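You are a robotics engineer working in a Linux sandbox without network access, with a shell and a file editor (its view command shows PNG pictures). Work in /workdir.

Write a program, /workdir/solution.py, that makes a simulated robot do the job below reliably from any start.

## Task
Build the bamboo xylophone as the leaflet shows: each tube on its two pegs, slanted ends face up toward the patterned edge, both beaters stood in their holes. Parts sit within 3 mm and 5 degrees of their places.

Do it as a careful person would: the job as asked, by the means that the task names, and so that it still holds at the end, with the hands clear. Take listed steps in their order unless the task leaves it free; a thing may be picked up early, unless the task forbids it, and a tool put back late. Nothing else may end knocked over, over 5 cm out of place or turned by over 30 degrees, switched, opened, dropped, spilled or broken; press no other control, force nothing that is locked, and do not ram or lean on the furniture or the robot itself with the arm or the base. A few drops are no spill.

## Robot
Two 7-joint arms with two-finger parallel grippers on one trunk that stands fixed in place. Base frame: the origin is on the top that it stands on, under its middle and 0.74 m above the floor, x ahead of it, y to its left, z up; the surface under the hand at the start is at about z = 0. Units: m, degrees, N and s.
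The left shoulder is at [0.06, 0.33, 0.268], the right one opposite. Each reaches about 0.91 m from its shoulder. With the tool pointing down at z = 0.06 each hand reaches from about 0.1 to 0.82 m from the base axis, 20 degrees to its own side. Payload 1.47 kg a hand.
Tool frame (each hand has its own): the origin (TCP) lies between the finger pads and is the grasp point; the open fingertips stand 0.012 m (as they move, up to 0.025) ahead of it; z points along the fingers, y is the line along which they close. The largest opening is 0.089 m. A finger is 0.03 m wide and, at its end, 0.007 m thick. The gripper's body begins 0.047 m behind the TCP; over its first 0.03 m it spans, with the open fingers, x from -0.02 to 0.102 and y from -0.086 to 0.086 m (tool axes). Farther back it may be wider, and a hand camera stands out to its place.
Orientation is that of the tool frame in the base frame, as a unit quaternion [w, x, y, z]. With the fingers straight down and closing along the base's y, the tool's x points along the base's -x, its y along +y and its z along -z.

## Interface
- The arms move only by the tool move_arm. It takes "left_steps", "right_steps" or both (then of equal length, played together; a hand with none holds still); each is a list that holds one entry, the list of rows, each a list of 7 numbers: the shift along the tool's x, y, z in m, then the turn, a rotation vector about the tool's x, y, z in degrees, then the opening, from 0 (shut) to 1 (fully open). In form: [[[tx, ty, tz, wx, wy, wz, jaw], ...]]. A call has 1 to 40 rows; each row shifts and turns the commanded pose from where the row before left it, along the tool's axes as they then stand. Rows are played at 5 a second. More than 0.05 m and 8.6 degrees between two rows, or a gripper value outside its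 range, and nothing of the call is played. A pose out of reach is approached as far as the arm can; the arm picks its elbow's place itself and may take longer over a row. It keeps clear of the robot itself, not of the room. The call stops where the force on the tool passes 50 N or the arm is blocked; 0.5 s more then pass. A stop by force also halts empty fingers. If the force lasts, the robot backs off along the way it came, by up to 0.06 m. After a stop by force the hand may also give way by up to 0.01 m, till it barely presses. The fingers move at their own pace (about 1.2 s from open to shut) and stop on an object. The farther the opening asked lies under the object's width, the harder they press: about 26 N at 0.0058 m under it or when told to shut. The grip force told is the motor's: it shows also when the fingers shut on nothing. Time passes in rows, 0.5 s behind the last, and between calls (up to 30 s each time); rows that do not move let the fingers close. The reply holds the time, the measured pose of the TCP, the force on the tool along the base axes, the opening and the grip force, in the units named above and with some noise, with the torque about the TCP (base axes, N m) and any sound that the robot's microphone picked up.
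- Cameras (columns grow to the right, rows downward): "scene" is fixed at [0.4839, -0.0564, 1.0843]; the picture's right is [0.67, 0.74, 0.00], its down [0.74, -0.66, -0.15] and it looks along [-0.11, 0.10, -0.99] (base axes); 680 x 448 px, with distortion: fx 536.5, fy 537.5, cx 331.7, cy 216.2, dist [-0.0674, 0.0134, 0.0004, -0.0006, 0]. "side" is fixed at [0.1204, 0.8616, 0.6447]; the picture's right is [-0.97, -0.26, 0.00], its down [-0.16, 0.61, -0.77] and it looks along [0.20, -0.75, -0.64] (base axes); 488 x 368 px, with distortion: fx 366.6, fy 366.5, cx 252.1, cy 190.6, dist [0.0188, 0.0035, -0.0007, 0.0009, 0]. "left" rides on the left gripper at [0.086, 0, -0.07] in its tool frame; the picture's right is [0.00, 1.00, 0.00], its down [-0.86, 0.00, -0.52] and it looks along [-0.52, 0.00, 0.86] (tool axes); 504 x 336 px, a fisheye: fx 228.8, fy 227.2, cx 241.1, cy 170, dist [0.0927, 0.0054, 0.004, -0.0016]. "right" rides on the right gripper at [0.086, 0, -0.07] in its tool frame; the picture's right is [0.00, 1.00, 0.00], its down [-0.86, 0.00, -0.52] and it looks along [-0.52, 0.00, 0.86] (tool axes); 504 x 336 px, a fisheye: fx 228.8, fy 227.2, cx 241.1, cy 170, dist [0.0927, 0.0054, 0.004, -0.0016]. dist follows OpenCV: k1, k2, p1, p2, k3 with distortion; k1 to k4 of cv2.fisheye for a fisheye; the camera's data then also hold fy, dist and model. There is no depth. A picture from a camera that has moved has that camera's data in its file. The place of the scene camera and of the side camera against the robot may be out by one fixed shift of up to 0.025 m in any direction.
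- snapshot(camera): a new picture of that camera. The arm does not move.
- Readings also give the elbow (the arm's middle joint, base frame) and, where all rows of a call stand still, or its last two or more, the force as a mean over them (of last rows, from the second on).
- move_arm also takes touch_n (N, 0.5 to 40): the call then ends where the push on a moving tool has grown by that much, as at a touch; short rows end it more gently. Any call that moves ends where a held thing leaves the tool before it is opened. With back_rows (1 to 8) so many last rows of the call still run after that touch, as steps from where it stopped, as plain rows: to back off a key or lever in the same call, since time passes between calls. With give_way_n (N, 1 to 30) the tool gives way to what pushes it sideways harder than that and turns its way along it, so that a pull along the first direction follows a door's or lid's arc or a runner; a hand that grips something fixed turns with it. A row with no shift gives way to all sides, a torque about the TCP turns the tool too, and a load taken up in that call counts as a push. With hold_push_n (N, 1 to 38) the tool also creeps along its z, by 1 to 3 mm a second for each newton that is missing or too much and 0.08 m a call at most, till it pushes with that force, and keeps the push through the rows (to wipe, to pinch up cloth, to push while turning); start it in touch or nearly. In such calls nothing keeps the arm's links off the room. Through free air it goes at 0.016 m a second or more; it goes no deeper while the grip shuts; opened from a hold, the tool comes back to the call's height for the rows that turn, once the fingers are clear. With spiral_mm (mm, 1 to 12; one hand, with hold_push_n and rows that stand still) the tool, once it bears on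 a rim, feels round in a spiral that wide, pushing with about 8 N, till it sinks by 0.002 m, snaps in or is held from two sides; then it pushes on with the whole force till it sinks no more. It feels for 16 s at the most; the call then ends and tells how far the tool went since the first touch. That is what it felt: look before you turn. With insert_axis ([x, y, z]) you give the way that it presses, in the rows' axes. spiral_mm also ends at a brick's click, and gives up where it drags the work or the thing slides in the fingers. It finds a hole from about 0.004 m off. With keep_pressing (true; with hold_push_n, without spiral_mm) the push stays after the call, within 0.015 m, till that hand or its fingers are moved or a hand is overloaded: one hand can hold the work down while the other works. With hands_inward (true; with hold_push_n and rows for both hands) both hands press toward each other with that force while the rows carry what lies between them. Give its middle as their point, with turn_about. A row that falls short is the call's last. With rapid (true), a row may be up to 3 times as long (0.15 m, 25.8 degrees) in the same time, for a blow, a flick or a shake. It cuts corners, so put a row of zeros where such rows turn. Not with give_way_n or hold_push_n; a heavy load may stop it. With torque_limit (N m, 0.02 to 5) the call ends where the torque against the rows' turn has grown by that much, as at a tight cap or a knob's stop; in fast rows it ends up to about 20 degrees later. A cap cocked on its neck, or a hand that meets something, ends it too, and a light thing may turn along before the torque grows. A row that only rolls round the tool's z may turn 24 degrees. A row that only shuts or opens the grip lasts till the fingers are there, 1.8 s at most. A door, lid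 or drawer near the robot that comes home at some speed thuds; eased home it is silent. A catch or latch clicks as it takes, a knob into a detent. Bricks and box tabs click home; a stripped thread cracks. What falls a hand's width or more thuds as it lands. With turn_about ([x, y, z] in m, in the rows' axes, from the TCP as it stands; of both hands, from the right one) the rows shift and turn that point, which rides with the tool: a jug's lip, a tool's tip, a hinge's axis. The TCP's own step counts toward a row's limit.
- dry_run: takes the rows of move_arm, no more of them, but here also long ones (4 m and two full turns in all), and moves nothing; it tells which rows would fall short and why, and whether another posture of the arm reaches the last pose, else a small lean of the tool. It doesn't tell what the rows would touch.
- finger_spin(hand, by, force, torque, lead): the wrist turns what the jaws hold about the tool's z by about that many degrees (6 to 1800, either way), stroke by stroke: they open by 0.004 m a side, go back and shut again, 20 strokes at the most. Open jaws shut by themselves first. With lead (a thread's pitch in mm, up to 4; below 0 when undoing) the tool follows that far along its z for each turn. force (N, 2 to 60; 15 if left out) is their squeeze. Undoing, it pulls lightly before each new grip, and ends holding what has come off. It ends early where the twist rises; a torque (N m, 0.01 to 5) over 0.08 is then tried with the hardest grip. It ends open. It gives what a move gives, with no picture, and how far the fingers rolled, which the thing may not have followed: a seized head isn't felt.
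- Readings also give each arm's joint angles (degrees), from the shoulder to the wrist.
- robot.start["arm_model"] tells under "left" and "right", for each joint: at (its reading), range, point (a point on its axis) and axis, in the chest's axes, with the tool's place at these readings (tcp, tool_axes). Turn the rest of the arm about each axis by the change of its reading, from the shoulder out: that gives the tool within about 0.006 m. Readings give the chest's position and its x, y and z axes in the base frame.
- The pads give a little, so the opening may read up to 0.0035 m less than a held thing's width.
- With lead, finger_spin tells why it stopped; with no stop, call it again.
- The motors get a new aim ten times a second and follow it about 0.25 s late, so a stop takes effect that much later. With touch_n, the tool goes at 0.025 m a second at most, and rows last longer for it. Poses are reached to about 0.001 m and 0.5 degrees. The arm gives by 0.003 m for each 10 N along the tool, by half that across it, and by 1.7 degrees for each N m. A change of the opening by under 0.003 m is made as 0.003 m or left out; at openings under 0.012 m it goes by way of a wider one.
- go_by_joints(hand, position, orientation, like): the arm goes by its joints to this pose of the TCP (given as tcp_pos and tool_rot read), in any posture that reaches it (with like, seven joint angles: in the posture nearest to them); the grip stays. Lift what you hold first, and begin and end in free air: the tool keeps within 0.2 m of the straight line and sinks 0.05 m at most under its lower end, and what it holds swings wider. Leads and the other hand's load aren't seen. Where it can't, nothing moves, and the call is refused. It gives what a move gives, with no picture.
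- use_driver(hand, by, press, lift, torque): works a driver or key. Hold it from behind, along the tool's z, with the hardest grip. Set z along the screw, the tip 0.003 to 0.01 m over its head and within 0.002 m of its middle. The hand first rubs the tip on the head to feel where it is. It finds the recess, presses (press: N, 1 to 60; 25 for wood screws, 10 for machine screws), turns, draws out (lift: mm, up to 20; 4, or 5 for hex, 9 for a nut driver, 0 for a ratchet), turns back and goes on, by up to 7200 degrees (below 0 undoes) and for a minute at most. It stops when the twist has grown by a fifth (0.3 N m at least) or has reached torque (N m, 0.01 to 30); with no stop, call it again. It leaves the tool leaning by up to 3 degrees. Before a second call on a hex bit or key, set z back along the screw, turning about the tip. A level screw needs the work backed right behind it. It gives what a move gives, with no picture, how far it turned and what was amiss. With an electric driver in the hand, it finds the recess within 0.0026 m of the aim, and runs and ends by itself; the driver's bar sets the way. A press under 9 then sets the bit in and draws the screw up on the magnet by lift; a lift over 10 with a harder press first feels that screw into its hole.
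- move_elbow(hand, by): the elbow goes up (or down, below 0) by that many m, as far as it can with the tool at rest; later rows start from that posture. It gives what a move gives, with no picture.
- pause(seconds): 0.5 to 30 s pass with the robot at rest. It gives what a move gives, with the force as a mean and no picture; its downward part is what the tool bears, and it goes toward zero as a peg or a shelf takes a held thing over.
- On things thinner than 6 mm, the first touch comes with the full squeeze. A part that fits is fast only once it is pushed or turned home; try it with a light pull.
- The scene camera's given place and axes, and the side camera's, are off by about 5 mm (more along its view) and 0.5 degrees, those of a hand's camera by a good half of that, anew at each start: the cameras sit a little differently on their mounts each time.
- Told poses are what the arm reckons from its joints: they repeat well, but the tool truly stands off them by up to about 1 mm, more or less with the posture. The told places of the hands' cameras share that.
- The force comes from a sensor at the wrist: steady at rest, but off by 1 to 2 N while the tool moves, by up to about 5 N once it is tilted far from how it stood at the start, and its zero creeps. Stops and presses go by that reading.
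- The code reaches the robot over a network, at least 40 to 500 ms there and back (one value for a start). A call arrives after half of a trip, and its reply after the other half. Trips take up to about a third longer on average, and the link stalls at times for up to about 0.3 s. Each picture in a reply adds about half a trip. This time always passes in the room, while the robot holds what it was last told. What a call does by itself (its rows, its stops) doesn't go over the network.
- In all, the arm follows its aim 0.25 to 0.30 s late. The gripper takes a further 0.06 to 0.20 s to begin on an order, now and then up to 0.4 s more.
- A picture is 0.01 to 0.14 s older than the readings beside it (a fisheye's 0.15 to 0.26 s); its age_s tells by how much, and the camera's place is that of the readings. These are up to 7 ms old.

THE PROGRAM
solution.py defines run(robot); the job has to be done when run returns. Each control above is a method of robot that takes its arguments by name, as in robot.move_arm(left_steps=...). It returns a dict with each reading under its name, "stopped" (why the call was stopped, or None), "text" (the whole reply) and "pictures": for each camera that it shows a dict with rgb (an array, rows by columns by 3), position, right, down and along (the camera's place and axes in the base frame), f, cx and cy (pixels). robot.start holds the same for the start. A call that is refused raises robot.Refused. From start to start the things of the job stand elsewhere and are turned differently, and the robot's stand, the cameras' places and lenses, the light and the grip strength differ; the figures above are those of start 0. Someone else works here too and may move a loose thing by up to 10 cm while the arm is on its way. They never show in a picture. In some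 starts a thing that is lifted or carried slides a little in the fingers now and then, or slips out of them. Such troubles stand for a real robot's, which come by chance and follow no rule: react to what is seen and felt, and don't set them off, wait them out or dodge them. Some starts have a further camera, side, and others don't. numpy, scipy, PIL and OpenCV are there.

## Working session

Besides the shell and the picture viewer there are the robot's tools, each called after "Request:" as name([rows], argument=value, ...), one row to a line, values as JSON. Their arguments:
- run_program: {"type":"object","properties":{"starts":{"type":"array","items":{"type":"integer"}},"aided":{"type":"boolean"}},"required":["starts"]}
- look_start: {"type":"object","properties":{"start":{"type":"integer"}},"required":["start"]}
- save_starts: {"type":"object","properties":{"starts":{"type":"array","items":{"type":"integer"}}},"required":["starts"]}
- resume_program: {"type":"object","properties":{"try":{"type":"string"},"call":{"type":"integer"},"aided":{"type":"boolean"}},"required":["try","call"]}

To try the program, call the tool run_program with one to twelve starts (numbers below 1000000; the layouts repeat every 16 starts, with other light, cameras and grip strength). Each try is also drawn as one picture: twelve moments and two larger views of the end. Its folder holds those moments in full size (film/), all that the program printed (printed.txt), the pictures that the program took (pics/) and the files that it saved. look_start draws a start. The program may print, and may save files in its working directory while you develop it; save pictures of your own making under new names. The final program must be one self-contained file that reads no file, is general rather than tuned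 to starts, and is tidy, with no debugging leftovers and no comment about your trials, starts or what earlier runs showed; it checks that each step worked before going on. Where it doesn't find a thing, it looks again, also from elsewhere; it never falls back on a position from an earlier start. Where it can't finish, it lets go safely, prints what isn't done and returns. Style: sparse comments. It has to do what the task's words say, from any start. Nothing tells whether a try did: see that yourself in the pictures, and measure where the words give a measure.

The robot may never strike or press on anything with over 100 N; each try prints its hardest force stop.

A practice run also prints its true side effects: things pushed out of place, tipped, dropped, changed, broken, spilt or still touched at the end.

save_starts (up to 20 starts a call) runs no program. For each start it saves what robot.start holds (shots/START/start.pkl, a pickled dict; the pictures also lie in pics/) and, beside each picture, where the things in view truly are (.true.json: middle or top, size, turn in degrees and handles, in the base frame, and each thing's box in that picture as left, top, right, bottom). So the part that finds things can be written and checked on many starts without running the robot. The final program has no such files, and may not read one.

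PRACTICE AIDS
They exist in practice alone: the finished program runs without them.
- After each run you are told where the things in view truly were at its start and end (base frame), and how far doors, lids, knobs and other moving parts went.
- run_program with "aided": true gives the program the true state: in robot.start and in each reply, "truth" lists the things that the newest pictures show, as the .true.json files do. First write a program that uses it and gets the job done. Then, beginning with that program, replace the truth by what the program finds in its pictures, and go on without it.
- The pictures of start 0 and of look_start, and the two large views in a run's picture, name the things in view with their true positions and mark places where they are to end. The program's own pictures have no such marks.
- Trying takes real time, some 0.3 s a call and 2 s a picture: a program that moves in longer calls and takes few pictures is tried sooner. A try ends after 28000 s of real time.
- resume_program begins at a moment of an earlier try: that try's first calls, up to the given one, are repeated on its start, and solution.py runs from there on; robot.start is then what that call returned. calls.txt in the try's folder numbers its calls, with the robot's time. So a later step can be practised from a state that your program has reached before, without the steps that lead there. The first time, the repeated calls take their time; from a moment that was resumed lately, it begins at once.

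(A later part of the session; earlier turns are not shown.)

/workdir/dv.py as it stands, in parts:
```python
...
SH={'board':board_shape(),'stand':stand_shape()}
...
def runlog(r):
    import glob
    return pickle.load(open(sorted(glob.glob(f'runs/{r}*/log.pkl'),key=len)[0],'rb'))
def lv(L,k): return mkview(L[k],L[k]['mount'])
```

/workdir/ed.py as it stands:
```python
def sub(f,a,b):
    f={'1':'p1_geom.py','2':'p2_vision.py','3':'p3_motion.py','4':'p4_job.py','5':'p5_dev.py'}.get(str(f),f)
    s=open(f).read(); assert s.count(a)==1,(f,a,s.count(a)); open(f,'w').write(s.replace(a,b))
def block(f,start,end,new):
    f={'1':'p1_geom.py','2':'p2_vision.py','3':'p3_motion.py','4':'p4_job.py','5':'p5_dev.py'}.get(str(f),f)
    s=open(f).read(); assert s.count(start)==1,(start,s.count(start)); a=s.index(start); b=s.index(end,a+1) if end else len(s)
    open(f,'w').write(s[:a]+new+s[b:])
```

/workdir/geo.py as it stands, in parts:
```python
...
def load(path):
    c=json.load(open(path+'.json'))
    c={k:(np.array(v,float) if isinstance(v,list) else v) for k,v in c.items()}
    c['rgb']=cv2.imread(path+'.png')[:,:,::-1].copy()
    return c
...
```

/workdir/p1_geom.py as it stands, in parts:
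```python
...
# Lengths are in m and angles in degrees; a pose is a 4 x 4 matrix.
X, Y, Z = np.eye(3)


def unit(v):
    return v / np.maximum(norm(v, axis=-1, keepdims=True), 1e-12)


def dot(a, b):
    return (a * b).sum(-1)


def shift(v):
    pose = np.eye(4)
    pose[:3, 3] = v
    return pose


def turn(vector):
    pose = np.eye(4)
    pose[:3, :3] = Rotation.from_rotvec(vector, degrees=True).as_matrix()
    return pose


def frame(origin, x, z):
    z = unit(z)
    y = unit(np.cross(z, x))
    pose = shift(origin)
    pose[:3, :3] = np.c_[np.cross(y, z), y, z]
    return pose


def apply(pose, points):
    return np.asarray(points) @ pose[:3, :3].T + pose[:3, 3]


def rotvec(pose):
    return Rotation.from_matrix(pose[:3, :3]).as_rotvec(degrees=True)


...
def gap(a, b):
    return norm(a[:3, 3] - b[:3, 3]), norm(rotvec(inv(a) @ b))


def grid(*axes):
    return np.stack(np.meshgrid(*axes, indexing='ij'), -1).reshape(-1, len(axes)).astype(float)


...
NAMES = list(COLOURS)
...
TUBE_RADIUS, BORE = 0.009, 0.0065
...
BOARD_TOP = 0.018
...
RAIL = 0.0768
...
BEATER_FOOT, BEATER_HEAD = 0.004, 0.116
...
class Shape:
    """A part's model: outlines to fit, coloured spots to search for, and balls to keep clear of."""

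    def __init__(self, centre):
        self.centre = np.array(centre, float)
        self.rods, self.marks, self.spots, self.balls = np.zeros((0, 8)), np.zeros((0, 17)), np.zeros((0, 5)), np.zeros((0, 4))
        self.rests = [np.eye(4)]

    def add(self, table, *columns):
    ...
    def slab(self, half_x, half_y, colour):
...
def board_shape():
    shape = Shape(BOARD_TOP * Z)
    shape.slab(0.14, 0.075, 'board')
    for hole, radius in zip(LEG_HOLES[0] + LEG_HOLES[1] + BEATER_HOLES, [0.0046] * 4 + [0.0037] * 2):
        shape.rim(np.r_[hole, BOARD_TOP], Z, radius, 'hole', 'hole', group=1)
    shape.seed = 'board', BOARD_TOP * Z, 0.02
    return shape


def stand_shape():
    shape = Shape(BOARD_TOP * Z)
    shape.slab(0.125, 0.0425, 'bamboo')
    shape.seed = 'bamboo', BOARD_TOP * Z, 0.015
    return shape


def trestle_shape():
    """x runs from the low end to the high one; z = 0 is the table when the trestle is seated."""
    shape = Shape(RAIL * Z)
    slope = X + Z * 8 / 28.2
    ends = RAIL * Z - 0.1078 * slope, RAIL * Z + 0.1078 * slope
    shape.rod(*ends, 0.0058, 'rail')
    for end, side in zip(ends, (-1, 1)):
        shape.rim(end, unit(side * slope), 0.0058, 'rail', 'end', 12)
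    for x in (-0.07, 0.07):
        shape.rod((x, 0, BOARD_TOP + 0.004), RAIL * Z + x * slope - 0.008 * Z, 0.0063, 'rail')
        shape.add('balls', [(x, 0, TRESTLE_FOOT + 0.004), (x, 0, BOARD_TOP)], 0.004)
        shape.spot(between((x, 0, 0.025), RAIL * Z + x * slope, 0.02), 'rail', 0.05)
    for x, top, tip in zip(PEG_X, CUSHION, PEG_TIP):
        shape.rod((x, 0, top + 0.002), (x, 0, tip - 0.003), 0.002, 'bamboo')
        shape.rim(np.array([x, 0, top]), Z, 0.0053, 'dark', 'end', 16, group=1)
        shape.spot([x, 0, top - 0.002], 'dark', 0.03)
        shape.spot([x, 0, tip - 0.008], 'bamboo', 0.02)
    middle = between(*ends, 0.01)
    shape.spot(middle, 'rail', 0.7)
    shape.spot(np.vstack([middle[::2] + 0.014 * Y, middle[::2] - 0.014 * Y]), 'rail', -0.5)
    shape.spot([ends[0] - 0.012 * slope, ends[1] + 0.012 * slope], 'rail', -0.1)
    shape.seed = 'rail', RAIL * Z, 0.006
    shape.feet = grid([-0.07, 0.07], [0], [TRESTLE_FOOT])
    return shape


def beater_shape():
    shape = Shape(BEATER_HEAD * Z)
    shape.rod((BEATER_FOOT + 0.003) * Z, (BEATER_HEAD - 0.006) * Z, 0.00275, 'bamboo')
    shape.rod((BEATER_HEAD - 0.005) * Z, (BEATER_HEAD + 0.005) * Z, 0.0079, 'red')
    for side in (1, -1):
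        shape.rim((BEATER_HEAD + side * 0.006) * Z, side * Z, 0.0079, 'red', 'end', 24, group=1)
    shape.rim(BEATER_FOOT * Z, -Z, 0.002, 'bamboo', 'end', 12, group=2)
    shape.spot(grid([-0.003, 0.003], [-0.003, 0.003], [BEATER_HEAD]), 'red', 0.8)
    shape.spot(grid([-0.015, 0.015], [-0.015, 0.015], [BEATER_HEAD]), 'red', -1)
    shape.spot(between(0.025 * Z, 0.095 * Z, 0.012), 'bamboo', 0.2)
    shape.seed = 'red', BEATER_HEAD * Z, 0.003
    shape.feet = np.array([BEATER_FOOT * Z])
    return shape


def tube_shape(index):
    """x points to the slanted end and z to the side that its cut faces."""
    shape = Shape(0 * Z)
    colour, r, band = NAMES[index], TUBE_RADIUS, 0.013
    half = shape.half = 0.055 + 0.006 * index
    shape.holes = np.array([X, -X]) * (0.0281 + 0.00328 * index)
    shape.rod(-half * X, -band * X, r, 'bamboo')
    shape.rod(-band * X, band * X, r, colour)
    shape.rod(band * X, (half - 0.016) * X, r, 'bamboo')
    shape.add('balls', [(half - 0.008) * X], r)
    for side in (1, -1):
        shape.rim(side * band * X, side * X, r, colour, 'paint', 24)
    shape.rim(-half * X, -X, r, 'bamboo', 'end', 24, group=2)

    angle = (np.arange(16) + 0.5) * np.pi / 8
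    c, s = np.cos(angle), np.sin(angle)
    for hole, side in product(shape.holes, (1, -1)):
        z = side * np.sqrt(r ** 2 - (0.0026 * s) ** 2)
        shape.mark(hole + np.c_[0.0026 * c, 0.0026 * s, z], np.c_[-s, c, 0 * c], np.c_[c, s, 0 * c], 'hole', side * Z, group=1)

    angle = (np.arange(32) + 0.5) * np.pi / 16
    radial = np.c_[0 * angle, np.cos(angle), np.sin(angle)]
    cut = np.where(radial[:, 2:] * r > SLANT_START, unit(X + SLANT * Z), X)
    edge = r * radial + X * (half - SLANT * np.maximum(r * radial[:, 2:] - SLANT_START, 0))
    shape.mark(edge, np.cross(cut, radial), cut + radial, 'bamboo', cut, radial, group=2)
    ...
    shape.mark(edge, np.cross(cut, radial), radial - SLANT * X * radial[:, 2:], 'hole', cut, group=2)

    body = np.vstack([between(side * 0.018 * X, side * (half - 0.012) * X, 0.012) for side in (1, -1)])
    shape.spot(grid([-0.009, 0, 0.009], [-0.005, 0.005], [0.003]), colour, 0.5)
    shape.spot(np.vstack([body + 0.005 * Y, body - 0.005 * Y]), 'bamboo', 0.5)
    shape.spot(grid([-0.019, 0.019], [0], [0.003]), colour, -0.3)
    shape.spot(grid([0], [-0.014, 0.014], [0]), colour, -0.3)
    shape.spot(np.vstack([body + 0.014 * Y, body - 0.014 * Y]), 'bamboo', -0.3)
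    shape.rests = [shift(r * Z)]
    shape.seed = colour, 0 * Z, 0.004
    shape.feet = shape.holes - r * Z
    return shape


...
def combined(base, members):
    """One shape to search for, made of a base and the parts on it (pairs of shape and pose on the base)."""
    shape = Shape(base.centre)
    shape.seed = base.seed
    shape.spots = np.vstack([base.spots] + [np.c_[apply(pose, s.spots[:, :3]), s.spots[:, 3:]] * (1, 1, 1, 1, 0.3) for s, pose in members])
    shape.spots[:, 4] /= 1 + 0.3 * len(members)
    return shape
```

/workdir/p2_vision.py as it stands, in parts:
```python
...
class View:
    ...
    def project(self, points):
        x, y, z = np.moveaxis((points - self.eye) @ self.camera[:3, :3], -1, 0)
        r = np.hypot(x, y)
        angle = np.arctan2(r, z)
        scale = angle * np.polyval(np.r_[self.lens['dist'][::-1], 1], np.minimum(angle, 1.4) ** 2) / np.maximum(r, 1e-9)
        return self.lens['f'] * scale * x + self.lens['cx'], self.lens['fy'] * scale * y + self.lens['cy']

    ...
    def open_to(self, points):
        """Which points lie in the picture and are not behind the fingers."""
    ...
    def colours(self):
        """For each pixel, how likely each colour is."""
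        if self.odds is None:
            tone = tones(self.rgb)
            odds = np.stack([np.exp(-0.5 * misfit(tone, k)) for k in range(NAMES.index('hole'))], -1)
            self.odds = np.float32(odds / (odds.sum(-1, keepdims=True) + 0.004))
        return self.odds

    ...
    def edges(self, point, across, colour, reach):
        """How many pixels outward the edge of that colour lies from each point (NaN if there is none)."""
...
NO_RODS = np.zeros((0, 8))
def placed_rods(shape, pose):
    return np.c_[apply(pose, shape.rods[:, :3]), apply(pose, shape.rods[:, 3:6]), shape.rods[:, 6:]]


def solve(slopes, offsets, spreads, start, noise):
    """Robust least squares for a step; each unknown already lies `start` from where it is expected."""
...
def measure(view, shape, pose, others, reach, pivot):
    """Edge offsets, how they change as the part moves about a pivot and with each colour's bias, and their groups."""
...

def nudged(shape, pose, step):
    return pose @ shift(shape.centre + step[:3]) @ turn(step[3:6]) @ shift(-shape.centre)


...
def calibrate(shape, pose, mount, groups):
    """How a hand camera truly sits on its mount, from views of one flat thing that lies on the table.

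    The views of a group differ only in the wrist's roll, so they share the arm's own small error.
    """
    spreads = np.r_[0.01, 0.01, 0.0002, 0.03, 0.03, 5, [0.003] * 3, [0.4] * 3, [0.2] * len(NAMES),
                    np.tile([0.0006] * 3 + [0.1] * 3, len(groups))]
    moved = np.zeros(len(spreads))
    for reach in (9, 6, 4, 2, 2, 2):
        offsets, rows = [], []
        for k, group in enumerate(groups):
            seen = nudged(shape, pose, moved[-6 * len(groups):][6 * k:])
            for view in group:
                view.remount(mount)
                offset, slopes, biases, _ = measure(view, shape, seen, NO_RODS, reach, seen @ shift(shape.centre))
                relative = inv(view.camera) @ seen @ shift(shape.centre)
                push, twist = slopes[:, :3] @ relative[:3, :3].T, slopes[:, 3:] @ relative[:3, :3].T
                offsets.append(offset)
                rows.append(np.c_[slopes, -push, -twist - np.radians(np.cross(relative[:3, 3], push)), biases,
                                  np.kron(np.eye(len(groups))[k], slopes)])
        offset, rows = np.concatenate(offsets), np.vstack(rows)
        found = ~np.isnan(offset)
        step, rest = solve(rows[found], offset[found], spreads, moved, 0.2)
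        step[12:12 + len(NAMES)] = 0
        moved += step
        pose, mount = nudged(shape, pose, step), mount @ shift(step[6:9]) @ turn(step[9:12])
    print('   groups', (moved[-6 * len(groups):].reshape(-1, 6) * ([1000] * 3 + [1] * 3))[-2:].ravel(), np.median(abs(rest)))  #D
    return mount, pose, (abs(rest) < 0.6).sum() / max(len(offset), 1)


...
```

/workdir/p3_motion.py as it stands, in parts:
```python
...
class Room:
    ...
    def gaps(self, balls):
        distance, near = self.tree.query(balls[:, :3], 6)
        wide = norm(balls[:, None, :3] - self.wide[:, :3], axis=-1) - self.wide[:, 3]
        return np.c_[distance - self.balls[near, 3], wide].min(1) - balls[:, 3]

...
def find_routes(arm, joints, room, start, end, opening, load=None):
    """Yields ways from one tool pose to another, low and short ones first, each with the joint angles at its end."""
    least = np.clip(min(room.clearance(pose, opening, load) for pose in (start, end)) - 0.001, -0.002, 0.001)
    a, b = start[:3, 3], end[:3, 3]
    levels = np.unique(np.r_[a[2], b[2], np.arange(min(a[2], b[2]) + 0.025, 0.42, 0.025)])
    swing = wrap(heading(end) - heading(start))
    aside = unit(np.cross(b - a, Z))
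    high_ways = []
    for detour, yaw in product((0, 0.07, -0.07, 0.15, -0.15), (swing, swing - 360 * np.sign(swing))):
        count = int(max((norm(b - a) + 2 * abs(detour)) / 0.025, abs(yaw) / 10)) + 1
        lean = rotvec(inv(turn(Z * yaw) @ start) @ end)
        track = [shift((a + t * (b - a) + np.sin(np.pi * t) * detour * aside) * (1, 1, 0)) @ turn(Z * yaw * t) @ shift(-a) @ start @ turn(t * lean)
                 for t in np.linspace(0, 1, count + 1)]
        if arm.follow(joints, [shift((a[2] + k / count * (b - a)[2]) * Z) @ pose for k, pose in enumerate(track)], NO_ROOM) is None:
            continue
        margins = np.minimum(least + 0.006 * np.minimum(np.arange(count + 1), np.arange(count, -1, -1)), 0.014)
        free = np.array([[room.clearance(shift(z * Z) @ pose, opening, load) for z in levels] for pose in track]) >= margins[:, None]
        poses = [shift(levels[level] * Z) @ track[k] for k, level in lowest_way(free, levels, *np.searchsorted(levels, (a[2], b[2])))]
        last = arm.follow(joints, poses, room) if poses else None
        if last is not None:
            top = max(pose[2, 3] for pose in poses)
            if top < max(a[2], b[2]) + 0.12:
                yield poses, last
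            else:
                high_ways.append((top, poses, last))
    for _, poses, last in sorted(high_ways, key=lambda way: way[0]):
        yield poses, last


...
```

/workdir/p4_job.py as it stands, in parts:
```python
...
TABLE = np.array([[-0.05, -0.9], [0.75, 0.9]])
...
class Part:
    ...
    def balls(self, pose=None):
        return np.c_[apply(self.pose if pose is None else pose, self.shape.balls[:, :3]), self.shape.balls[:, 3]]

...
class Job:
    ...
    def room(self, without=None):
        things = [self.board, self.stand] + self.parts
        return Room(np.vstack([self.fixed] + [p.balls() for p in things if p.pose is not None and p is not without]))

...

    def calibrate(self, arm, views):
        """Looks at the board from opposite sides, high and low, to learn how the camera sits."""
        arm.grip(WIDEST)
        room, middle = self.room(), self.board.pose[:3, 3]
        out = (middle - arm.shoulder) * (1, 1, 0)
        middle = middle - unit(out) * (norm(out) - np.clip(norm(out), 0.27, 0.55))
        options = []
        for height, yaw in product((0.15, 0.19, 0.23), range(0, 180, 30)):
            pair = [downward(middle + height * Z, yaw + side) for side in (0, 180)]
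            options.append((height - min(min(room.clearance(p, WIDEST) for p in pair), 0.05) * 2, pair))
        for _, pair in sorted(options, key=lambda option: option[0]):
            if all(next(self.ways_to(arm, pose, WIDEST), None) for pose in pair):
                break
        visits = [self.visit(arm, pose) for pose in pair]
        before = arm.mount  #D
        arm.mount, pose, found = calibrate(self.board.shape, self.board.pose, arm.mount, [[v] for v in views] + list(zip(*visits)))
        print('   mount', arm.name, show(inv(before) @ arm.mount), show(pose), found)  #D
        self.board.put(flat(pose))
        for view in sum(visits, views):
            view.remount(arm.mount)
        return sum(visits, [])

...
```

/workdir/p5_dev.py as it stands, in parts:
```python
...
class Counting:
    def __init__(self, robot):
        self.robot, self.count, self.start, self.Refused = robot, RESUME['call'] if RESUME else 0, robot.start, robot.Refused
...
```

```bash
cd /workdir && python3 - <<'E'
import json,glob
for s in range(16):
    seen={}
    for f in glob.glob(f'shots/{s}/pics/*.true.json'):
        for t in json.load(open(f))['things']:
            if t['name'] in('beater','trestle'): seen[tuple(t['centre'])]=(t['name'][0],t['tilt'])
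    print(s,list(seen.values()))
E
```

```text
0 [('t', 0), ('b', 2), ('t', 0), ('b', 2)]
1 [('t', 0), ('b', 2), ('t', 0), ('b', 2)]
2 [('t', 0), ('b', 2), ('t', 0), ('b', 2)]
3 [('t', 0), ('b', 2), ('t', 0), ('b', 2)]
4 [('t', 0), ('b', 2), ('t', 0), ('b', 2)]
5 [('t', 0), ('b', 2), ('t', 0), ('b', 2)]
6 [('t', 0), ('b', 2), ('t', 0), ('b', 2)]
7 [('t', 0), ('b', 2), ('t', 0), ('b', 2)]
8 [('t', 0), ('b', 2), ('t', 0), ('b', 2)]
9 [('t', 0), ('b', 2), ('t', 0), ('b', 2)]
10 [('t', 0), ('b', 2), ('t', 0), ('b', 2)]
11 [('t', 0), ('b', 2), ('t', 0), ('b', 2)]
12 [('t', 0), ('b', 2), ('t', 0), ('b', 2)]
13 [('t', 0), ('b', 2), ('t', 0), ('b', 2)]
14 [('t', 0), ('b', 2), ('t', 0), ('b', 2)]
15 [('t', 0), ('b', 2), ('t', 0), ('b', 2)]
```

View /workdir/runs/009_start1/film.png

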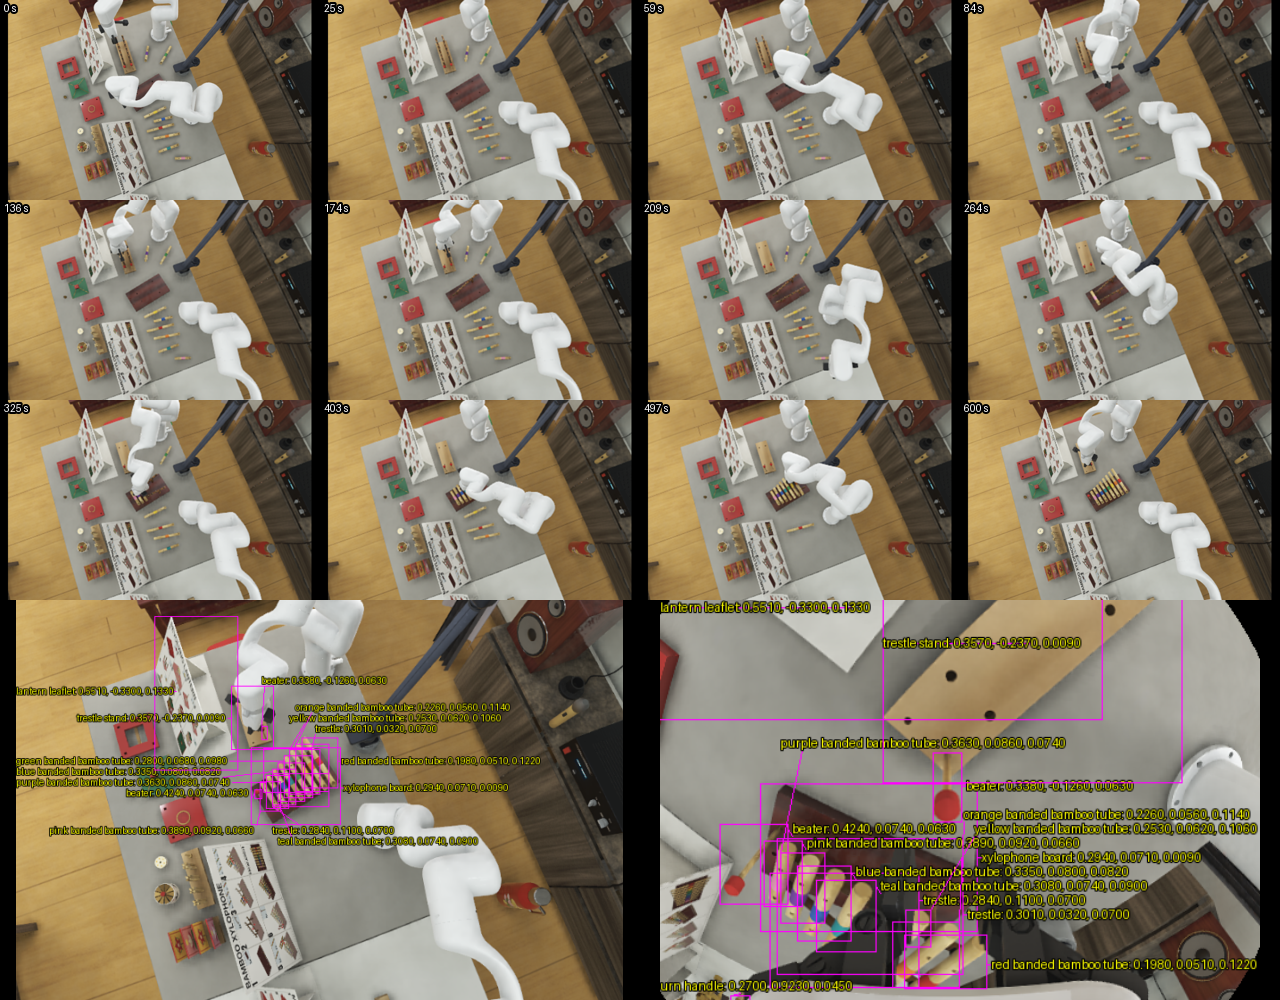

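```bash
cd /workdir && mkdir -p bak && cp p1_geom.py p2_vision.py p3_motion.py p4_job.py p5_dev.py bak/ && python3 - <<'E'
from ed import *
# ---- shapes
sub(1,"""    def __init__(self, centre):
        self.centre = np.array(centre, float)
""","""    def __init__(self, centre, colour=None, spine=X):
        self.centre, self.colour, self.spine = centre, colour, unit(spine)
""")
sub(1,"        self.rests = [np.eye(4)]\n","")
sub(1,"""    shape = Shape(BOARD_TOP * Z)
    shape.slab(0.14""","""    shape = Shape(BOARD_TOP * Z, 'board')
    shape.slab(0.14""")
sub(1,"    shape.seed = 'board', BOARD_TOP * Z, 0.02\n","")
sub(1,"""    shape = Shape(BOARD_TOP * Z)
    shape.slab(0.125""","""    shape = Shape(BOARD_TOP * Z, 'bamboo')
    shape.slab(0.125""")
sub(1,"    shape.seed = 'bamboo', BOARD_TOP * Z, 0.015\n","")
sub(1,"""    shape = Shape(RAIL * Z)
    slope = X + Z * 8 / 28.2
""","""    slope = X + Z * 8 / 28.2
    shape = Shape(RAIL * Z, 'rail', slope)
""")
sub(1,"    shape.seed = 'rail', RAIL * Z, 0.006\n","")
sub(1,"    shape = Shape(BEATER_HEAD * Z)\n","    shape = Shape(BEATER_HEAD * Z, 'red', Z)\n")
sub(1,"    shape.seed = 'red', BEATER_HEAD * Z, 0.003\n","")
sub(1,"""    shape = Shape(0 * Z)
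    colour, r, band = NAMES[index], TUBE_RADIUS, 0.013
""","""    colour, r, band = NAMES[index], TUBE_RADIUS, 0.013
    shape = Shape(0 * Z, colour)
""")
sub(1,"""    shape.rests = [shift(r * Z)]
    shape.seed = colour, 0 * Z, 0.004
""","")
sub(1,"""    shape = Shape(base.centre)
    shape.seed = base.seed
""","""    shape = Shape(base.centre, base.colour)
""")
sub(1,"""    half = shape.half = 0.055 + 0.006 * index
    shape.holes = np.array([X, -X]) * (0.0281 + 0.00328 * index)
""","""    half = 0.055 + 0.006 * index
    holes = np.array([X, -X]) * (0.0281 + 0.00328 * index)
""")
sub(1,"product(shape.holes, (1, -1))","product(holes, (1, -1))")
sub(1,"shape.feet = shape.holes - r * Z","shape.feet = holes - r * Z")
sub(1,"X, Y, Z = np.eye(3)\n","X, Y, Z = np.eye(3)\nTABLE = np.array([[-0.05, -0.9], [0.75, 0.9]])\nRANDOM = np.random.default_rng(0)\n")
sub(1,'''def shift(v):
    pose = np.eye(4)
    pose[:3, 3] = v
    return pose


def turn(vector):
    pose = np.eye(4)
    pose[:3, :3] = Rotation.from_rotvec(vector, degrees=True).as_matrix()
    return pose
''','''def shift(vector):
    pose = np.zeros(np.shape(vector)[:-1] + (4, 4)) + np.eye(4)
    pose[..., :3, 3] = vector
    return pose


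def turn(vector):
    pose = np.zeros(np.shape(vector)[:-1] + (4, 4)) + np.eye(4)
    pose[..., :3, :3] = Rotation.from_rotvec(vector, degrees=True).as_matrix()
    return pose
''')
# ---- vision
block(2,"def nudged(","def calibrate(",'''def nudged(pose, pivot, step):
    return pose @ pivot @ shift(step[:3]) @ turn(step[3:6]) @ inv(pivot)


def fit(shape, pose, views, spreads, others=NO_RODS, members=(), pivot=None, reaches=(9, 5, 3, 2, 2)):
    """The pose at which a part's edges meet those in the pictures, and the share found of each group of edges.

    The spreads (mm and degrees) say how far off the given pose may be, in the axes of the pivot, a frame on the part.
    Members are shapes with their poses on the part.
    """
    pivot = shift(shape.centre) if pivot is None else pivot
    spreads = np.r_[np.array(spreads[:3]) / 1000, spreads[3:], [0.2] * len(NAMES)]
    moved, pieces = np.zeros(len(spreads)), [(shape, np.eye(4)), *members]
    for reach in reaches:
        rods = [placed_rods(piece, pose @ place) for piece, place in pieces]
        data = [measure(view, piece, pose @ place, np.vstack([others] + rods[:k] + rods[k + 1:]), reach, pose @ pivot)
                for view in views for k, (piece, place) in enumerate(pieces)]
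        offset, slopes, biases, group = map(np.concatenate, zip(*data))
        found = ~np.isnan(offset)
        step, rest = solve(np.c_[slopes, biases][found], offset[found], spreads, moved, max(0.5, 0.05 * found.sum() ** 0.5))
        moved[:6] += step[:6]
        pose = nudged(pose, pivot, step)
    found[found] = abs(rest) < 0.9
    return pose, np.array([found[group == g].sum() / ((group == g).sum() + 3) for g in range(3)])


def twists(shape, rolls):
    """Turns of a part about its long axis, as it lies and end for end."""
    flips = np.eye(4), turn(Y * 180)
    return [shift(shape.centre) @ flip @ turn(shape.spine * roll) @ shift(-shape.centre) for flip in flips for roll in rolls]


def odds_at(points, colours, views):
    """How likely it is that each row of points has these colours; near views count most."""
    total, count = np.zeros(points.shape[:2]), np.full(points.shape[:2], 1e-3)
    for view in views:
        near = view.open_to(points[:, ::5]).any(1)
        u, v = view.project(points[near])
        odds = view.colours()
        i, j = np.clip(v + 0.5, 0, odds.shape[0] - 1).astype(int), np.clip(u + 0.5, 0, odds.shape[1] - 1).astype(int)
        sure = view.mask[i, j] / dot(points[near] - view.eye, points[near] - view.eye) ** 2
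        total[near] += sure * odds[i, j, colours]
        count[near] += sure
    return total / count


def likeness(shape, poses, views):
    """How well the colours in the pictures agree with the part at each of these poses."""
    scores = [[]]
    for batch in np.array_split(poses, len(poses) // 4000 + 1):
        points = shape.spots[:, :3] @ batch[:, :3, :3].transpose(0, 2, 1) + batch[:, None, :3, 3]
        scores.append(odds_at(points, shape.spots[:, 3].astype(int), views) @ shape.spots[:, 4])
    return np.concatenate(scores)


def coloured_points(colour, views, heights, step):
    points = grid(*[np.arange(low, high, step) for low, high in TABLE.T], heights)
    return points[odds_at(points[:, None], NAMES.index(colour), views)[:, 0] > 0.25]


def best_places(shape, views, poses, spreads):
    """The three likeliest places near these poses, best first, with their scores."""
    scores, found = likeness(shape, poses, views), []
    while len(found) < 5 and scores.max(initial=0) > 0.1:
        pose = poses[np.argmax(scores)]
        middle = apply(pose, shape.centre)
        scores[norm(poses[:, :3, :3] @ shape.centre + poses[:, :3, 3] - middle, axis=1) < 0.025] = 0
        for size in (1, 1, 0.5, 0.5, 0.25, 0.25):
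            steps = RANDOM.normal(size=(250, 6)) * spreads * size
            middle = apply(pose, shape.centre)
            trials = np.r_[[pose], shift(middle + steps[:, :3]) @ turn(steps[:, 3:]) @ shift(-middle) @ pose]
            if spreads[2]:
                trials = np.r_[trials, pose @ twists(shape, range(0, 360, 10))]
            score = likeness(shape, trials, views)
            pose = trials[np.argmax(score)]
        found.append((score.max(), pose))
    return sorted(found, key=lambda item: -item[0])[:3]


def search_level(shape, views, height, step):
    """Searches for a part that lies level with its centre at a known height."""
    seeds = coloured_points(shape.colour, views, [height], step)
    poses = shift(seeds)[:, None] @ turn(grid([0], [0], range(0, 360, 10))) @ shift(-shape.centre)
    return best_places(shape, views, poses.reshape(-1, 4, 4), np.array([step, step, 0, 0, 0, 6]))


def search_fallen(shape, views, room, near, radius, count=60000):
    """Searches for a part in any attitude, most closely around a point, but not inside what is known to be there."""
    seeds = coloured_points(shape.colour, views, np.arange(0.007, 0.15, 0.006), 0.006)
    seeds = seeds[room.gaps(np.c_[seeds, np.zeros(len(seeds))]) > 0.003]
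    if not len(seeds):
        return []
    weight = 1 / (1 + (norm((seeds - near)[:, :2], axis=1) / radius) ** 4)
    seeds = RANDOM.choice(seeds, count, p=weight / weight.sum())
    yaw, roll = RANDOM.uniform(-180, 180, (2, count, 1))
    pitch = RANDOM.normal(size=(count, 1)) * RANDOM.choice([3, 15, 60], (count, 1))
    level = inv(frame(shape.centre, shape.spine, np.cross(shape.spine, Y)))
    poses = shift(seeds) @ turn(Z * yaw) @ turn(Y * pitch) @ turn(X * roll) @ level
    return best_places(shape, views, poses, np.array([0.004] * 3 + [4] * 3))


''')
sub(2,"""    moved = np.zeros(len(spreads))
    for reach in (9, 6""","""    moved, pivot = np.zeros(len(spreads)), shift(shape.centre)
    for reach in (9, 6""")
sub(2,"seen = nudged(shape, pose, moved[-6 * len(groups):][6 * k:])","seen = nudged(pose, pivot, moved[-6 * len(groups):][6 * k:])")
sub(2,"NO_RODS, reach, seen @ shift(shape.centre))","NO_RODS, reach, seen @ pivot)")
sub(2,"relative = inv(view.camera) @ seen @ shift(shape.centre)","relative = inv(view.camera) @ seen @ pivot")
sub(2,"pose, mount = nudged(shape, pose, step),","pose, mount = nudged(pose, pivot, step),")
sub(3,"""        count = int(max((norm(b - a) + 2 * abs(detour)) / 0.025, abs(yaw) / 10)) + 1
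        lean = rotvec(inv(turn(Z * yaw) @ start) @ end)
""","""        lean = rotvec(inv(turn(Z * yaw) @ start) @ end)
        count = int(max((norm(b - a) + 2 * abs(detour)) / 0.025, abs(yaw) / 10, norm(lean) / 8)) + 1
""")
E
cat > hs.py <<'E'
# held-fit robustness: perturb the prior and see whether the tracker gets back
from dv import *
import sys,re
rng=np.random.default_rng(1)
def track(sh,pose,v,spreads,pivot,starts):
    best=None
    for st in starts:
        p=pose@pivot@st@inv(pivot)
        for k in range(6):
            last=p; p,f=fit(sh,p,[v],spreads,pivot=pivot)
            if abs(apply(p,sh.balls[:,:3])-apply(last,sh.balls[:,:3])).max()<0.001: break
        if best is None or f.sum()>best[1].sum()+0.05: best=p,f
    return best
def cases(run):
    L=runlog(run)
    for k in range(len(L)-1):
        if L[k]['holding'] is not None and L[k+1]['holding'] is not None:
            v=lv(L,k); ref=v.tool@L[k+1]['holding']
            n=min(L[k+1]['parts'],key=lambda n:gap(L[k+1]['parts'][n],ref)[0])
            yield k,n,v,ref
if __name__=='__main__':
  for run in sys.argv[1:]:
    for k,n,v,ref in cases(run):
        sh=SH[n]; tube='tube' in n
        y=inv(ref)[:3,:3]@v.tool[:3,1]; pivot=frame(sh.centre,np.cross(y,Z),Z)
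        sp=(1.5,0.7,1.5,6 if tube else 2,2,1)
        p0,f0=track(sh,ref,v,sp,pivot,[np.eye(4)]); errs=[]
        for t in range(4):
            d=rng.uniform(-1,1,6)*[0.006,0,0.005,4,10,0]
            p,f=track(sh,nudged(p0,pivot,d),v,sp,pivot,[np.eye(4)])
            errs.append('%4.1f/%4.1f(%.2f)'%(norm((apply(p,sh.feet)-apply(p0,sh.feet))[:,:2],axis=1).max()*1000,abs((apply(p,sh.feet)-apply(p0,sh.feet))[:,2]).max()*1000,f.sum()-f0.sum()))
        print(k,n[:8],f0,'%.1f'%(norm(apply(p0,sh.feet)-apply(ref,sh.feet),axis=1).max()*1000),*errs)
E
time python3 hs.py 009_start1
```

```text
19 trestle  [0.71 0.47 0.  ] 4.8  3.7/ 6.1(-0.17)  2.8/ 7.7(-0.31)  0.0/ 0.0(0.00)  0.0/ 0.1(-0.01)
20 trestle  [0.65 0.58 0.  ] 12.0  0.0/ 0.1(0.01)  0.0/ 0.0(0.00)  0.1/ 0.0(0.01)  0.0/ 0.0(0.00)
21 trestle  [0.78 0.7  0.  ] 6.5  0.0/ 0.0(-0.02)  0.0/ 0.0(-0.02)  0.0/ 0.0(-0.02)  0.0/ 0.0(-0.04)
22 trestle  [0.72 0.7  0.  ] 0.4  0.0/ 0.0(0.01)  0.0/ 0.0(0.01)  0.0/ 0.0(0.01)  0.0/ 0.0(0.01)
28 trestle  [0.76 0.54 0.  ] 0.0  0.0/ 0.0(0.00)  2.2/ 4.3(-0.46)  7.8/ 9.2(-0.52)  0.1/ 0.0(0.00)
29 trestle  [0.69 0.62 0.  ] 0.0  0.0/ 0.0(0.00)  0.1/ 0.1(0.02)  1.4/ 7.6(-0.57)  0.0/ 0.0(0.00)
30 trestle  [0.69 0.62 0.  ] 0.0  0.0/ 0.0(0.01)  2.2/ 8.2(-0.50)  0.2/ 0.3(-0.01)  0.0/ 0.0(0.01)
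36 pink tub [0.9  0.91 0.93] 0.0  0.0/ 0.0(0.00)  0.0/ 0.0(0.00)  0.0/ 0.0(0.00)  7.0/ 6.5(-1.97)
37 pink tub [0.9  0.91 0.93] 0.0  0.0/ 0.0(0.00)  0.0/ 0.0(0.00)  0.0/ 0.0(0.00)  0.0/ 0.0(0.00)
38 pink tub [0.9  0.91 0.93] 0.0  0.0/ 0.0(0.00)  0.0/ 0.0(0.00)  0.0/ 0.0(0.00)  0.0/ 0.0(0.00)
44 purple t [0.91 0.91 0.93] 0.0  0.0/ 0.0(0.00)  0.0/ 0.0(0.00)  0.0/ 0.0(0.00)  0.0/ 0.0(0.00)
45 purple t [0.9  0.89 0.93] 0.1  0.0/ 0.0(0.00)  0.0/ 0.0(0.00)  0.0/ 0.0(0.00)  0.0/ 0.0(0.00)
46 purple t [0.9  0.89 0.93] 0.0  0.0/ 0.0(-0.00)  0.0/ 0.0(-0.00)  0.0/ 0.0(0.00)  0.0/ 0.0(-0.00)
52 blue tub [0.85 0.91 0.76] 0.0  0.0/ 0.0(0.02)  1.6/ 9.3(-1.05)  0.0/ 0.0(0.00)  0.0/ 0.0(-0.03)
53 blue tub [0.88 0.91 0.81] 0.0  1.3/ 9.0(-1.27)  0.0/ 0.0(0.00)  0.0/ 0.0(0.00)  0.0/ 0.0(0.00)
54 blue tub [0.88 0.91 0.86] 0.0  0.0/ 0.0(0.00)  0.0/ 0.0(-0.05)  0.0/ 0.0(0.00)  0.0/ 0.0(0.00)
60 teal tub [0.92 0.91 0.74] 0.1  0.0/ 0.0(0.00)  0.0/ 0.0(0.00)  0.0/ 0.0(0.00)  0.0/ 0.0(0.00)
61 teal tub [0.9  0.91 0.6 ] 0.0  0.0/ 0.0(0.00)  0.0/ 0.0(0.00)  0.0/ 0.0(0.00)  0.0/ 0.0(0.00)
62 teal tub [0.9  0.91 0.74] 0.1  0.0/ 0.0(0.00)  0.0/ 0.0(0.00)  0.0/ 0.0(0.00)  0.0/ 0.0(0.00)
68 green tu [0.92 0.91 0.84] 0.0  0.0/ 0.0(0.00)  0.0/ 0.0(0.00)  0.0/ 0.0(0.00)  0.0/ 0.0(0.00)
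69 green tu [0.91 0.91 0.84] 0.1  0.0/ 0.0(0.00)  0.0/ 0.0(0.00)  0.0/ 0.0(0.00)  0.0/ 0.0(0.00)
70 green tu [0.91 0.91 0.42] 0.0  0.0/ 0.0(0.00)  0.0/ 0.0(0.00)  0.0/ 0.0(0.00)  0.0/ 0.0(0.00)
76 yellow t [0.93 0.91 0.84] 0.0  0.0/ 0.0(0.00)  0.0/ 0.0(0.00)  0.0/ 0.0(0.00)  0.0/ 0.0(0.00)
77 yellow t [0.84 0.91 0.84] 0.0  0.0/ 0.0(0.00)  0.0/ 0.0(0.00)  0.0/ 0.0(0.00)  0.0/ 0.0(0.00)
78 yellow t [0.9  0.91 0.84] 0.0  0.0/ 0.0(0.00)  0.0/ 0.0(0.00)  0.0/ 0.0(0.00)  0.0/ 0.0(0.00)
84 orange t [0.9  0.91 0.79] 0.0  0.0/ 0.0(0.00)  0.0/ 0.0(0.00)  0.0/ 0.0(0.00)  4.5/11.9(-1.73)
85 orange t [0.9  0.91 0.75] 0.0  0.0/ 0.0(0.00)  0.0/ 0.0(0.00)  0.0/ 0.0(0.00)  0.0/ 0.0(0.00)
86 orange t [0.92 0.91 0.75] 0.0  0.0/ 0.0(0.00)  0.0/ 0.0(0.00)  0.0/ 0.0(0.00)  0.0/ 0.0(0.00)
92 red tube [0.94 0.91 0.83] 0.0  0.0/ 0.0(0.00)  0.0/ 0.0(0.00)  0.0/ 0.0(0.00)  0.0/ 0.0(0.00)
93 red tube [0.94 0.91 0.83] 0.0  0.0/ 0.0(0.00)  0.0/ 0.0(0.00)  0.0/ 0.0(0.00)  0.0/ 0.0(0.00)
94 red tube [0.94 0.91 0.83] 0.0  0.0/ 0.0(0.00)  0.0/ 0.0(0.00)  0.0/ 0.0(0.00)  0.0/ 0.0(0.00)
100 beater 1 [0.36 0.8  0.5 ] 0.7 24.4/ 5.8(-0.05) 24.0/ 4.5(-0.05)  0.3/ 0.7(0.00) 20.9/ 3.0(-0.22)
101 beater 1 [0.69 0.8  0.62] 0.6 15.9/ 1.5(-0.77)  0.5/ 0.9(0.00) 11.5/ 0.3(-0.75)  0.1/ 0.2(0.00)
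102 beater 1 [0.73 0.8  0.62] 0.6  0.2/ 0.4(0.00)  0.8/ 1.8(0.00)  0.2/ 0.4(0.02)  3.0/ 6.8(-0.74)
103 beater 1 [0.76 0.8  0.62] 0.4  0.1/ 0.1(0.00)  0.1/ 0.3(0.00) 13.4/ 2.6(-0.75)  0.3/ 0.5(0.00)
real	0m4.063s
user	0m4.075s
sys	0m0.112s
```

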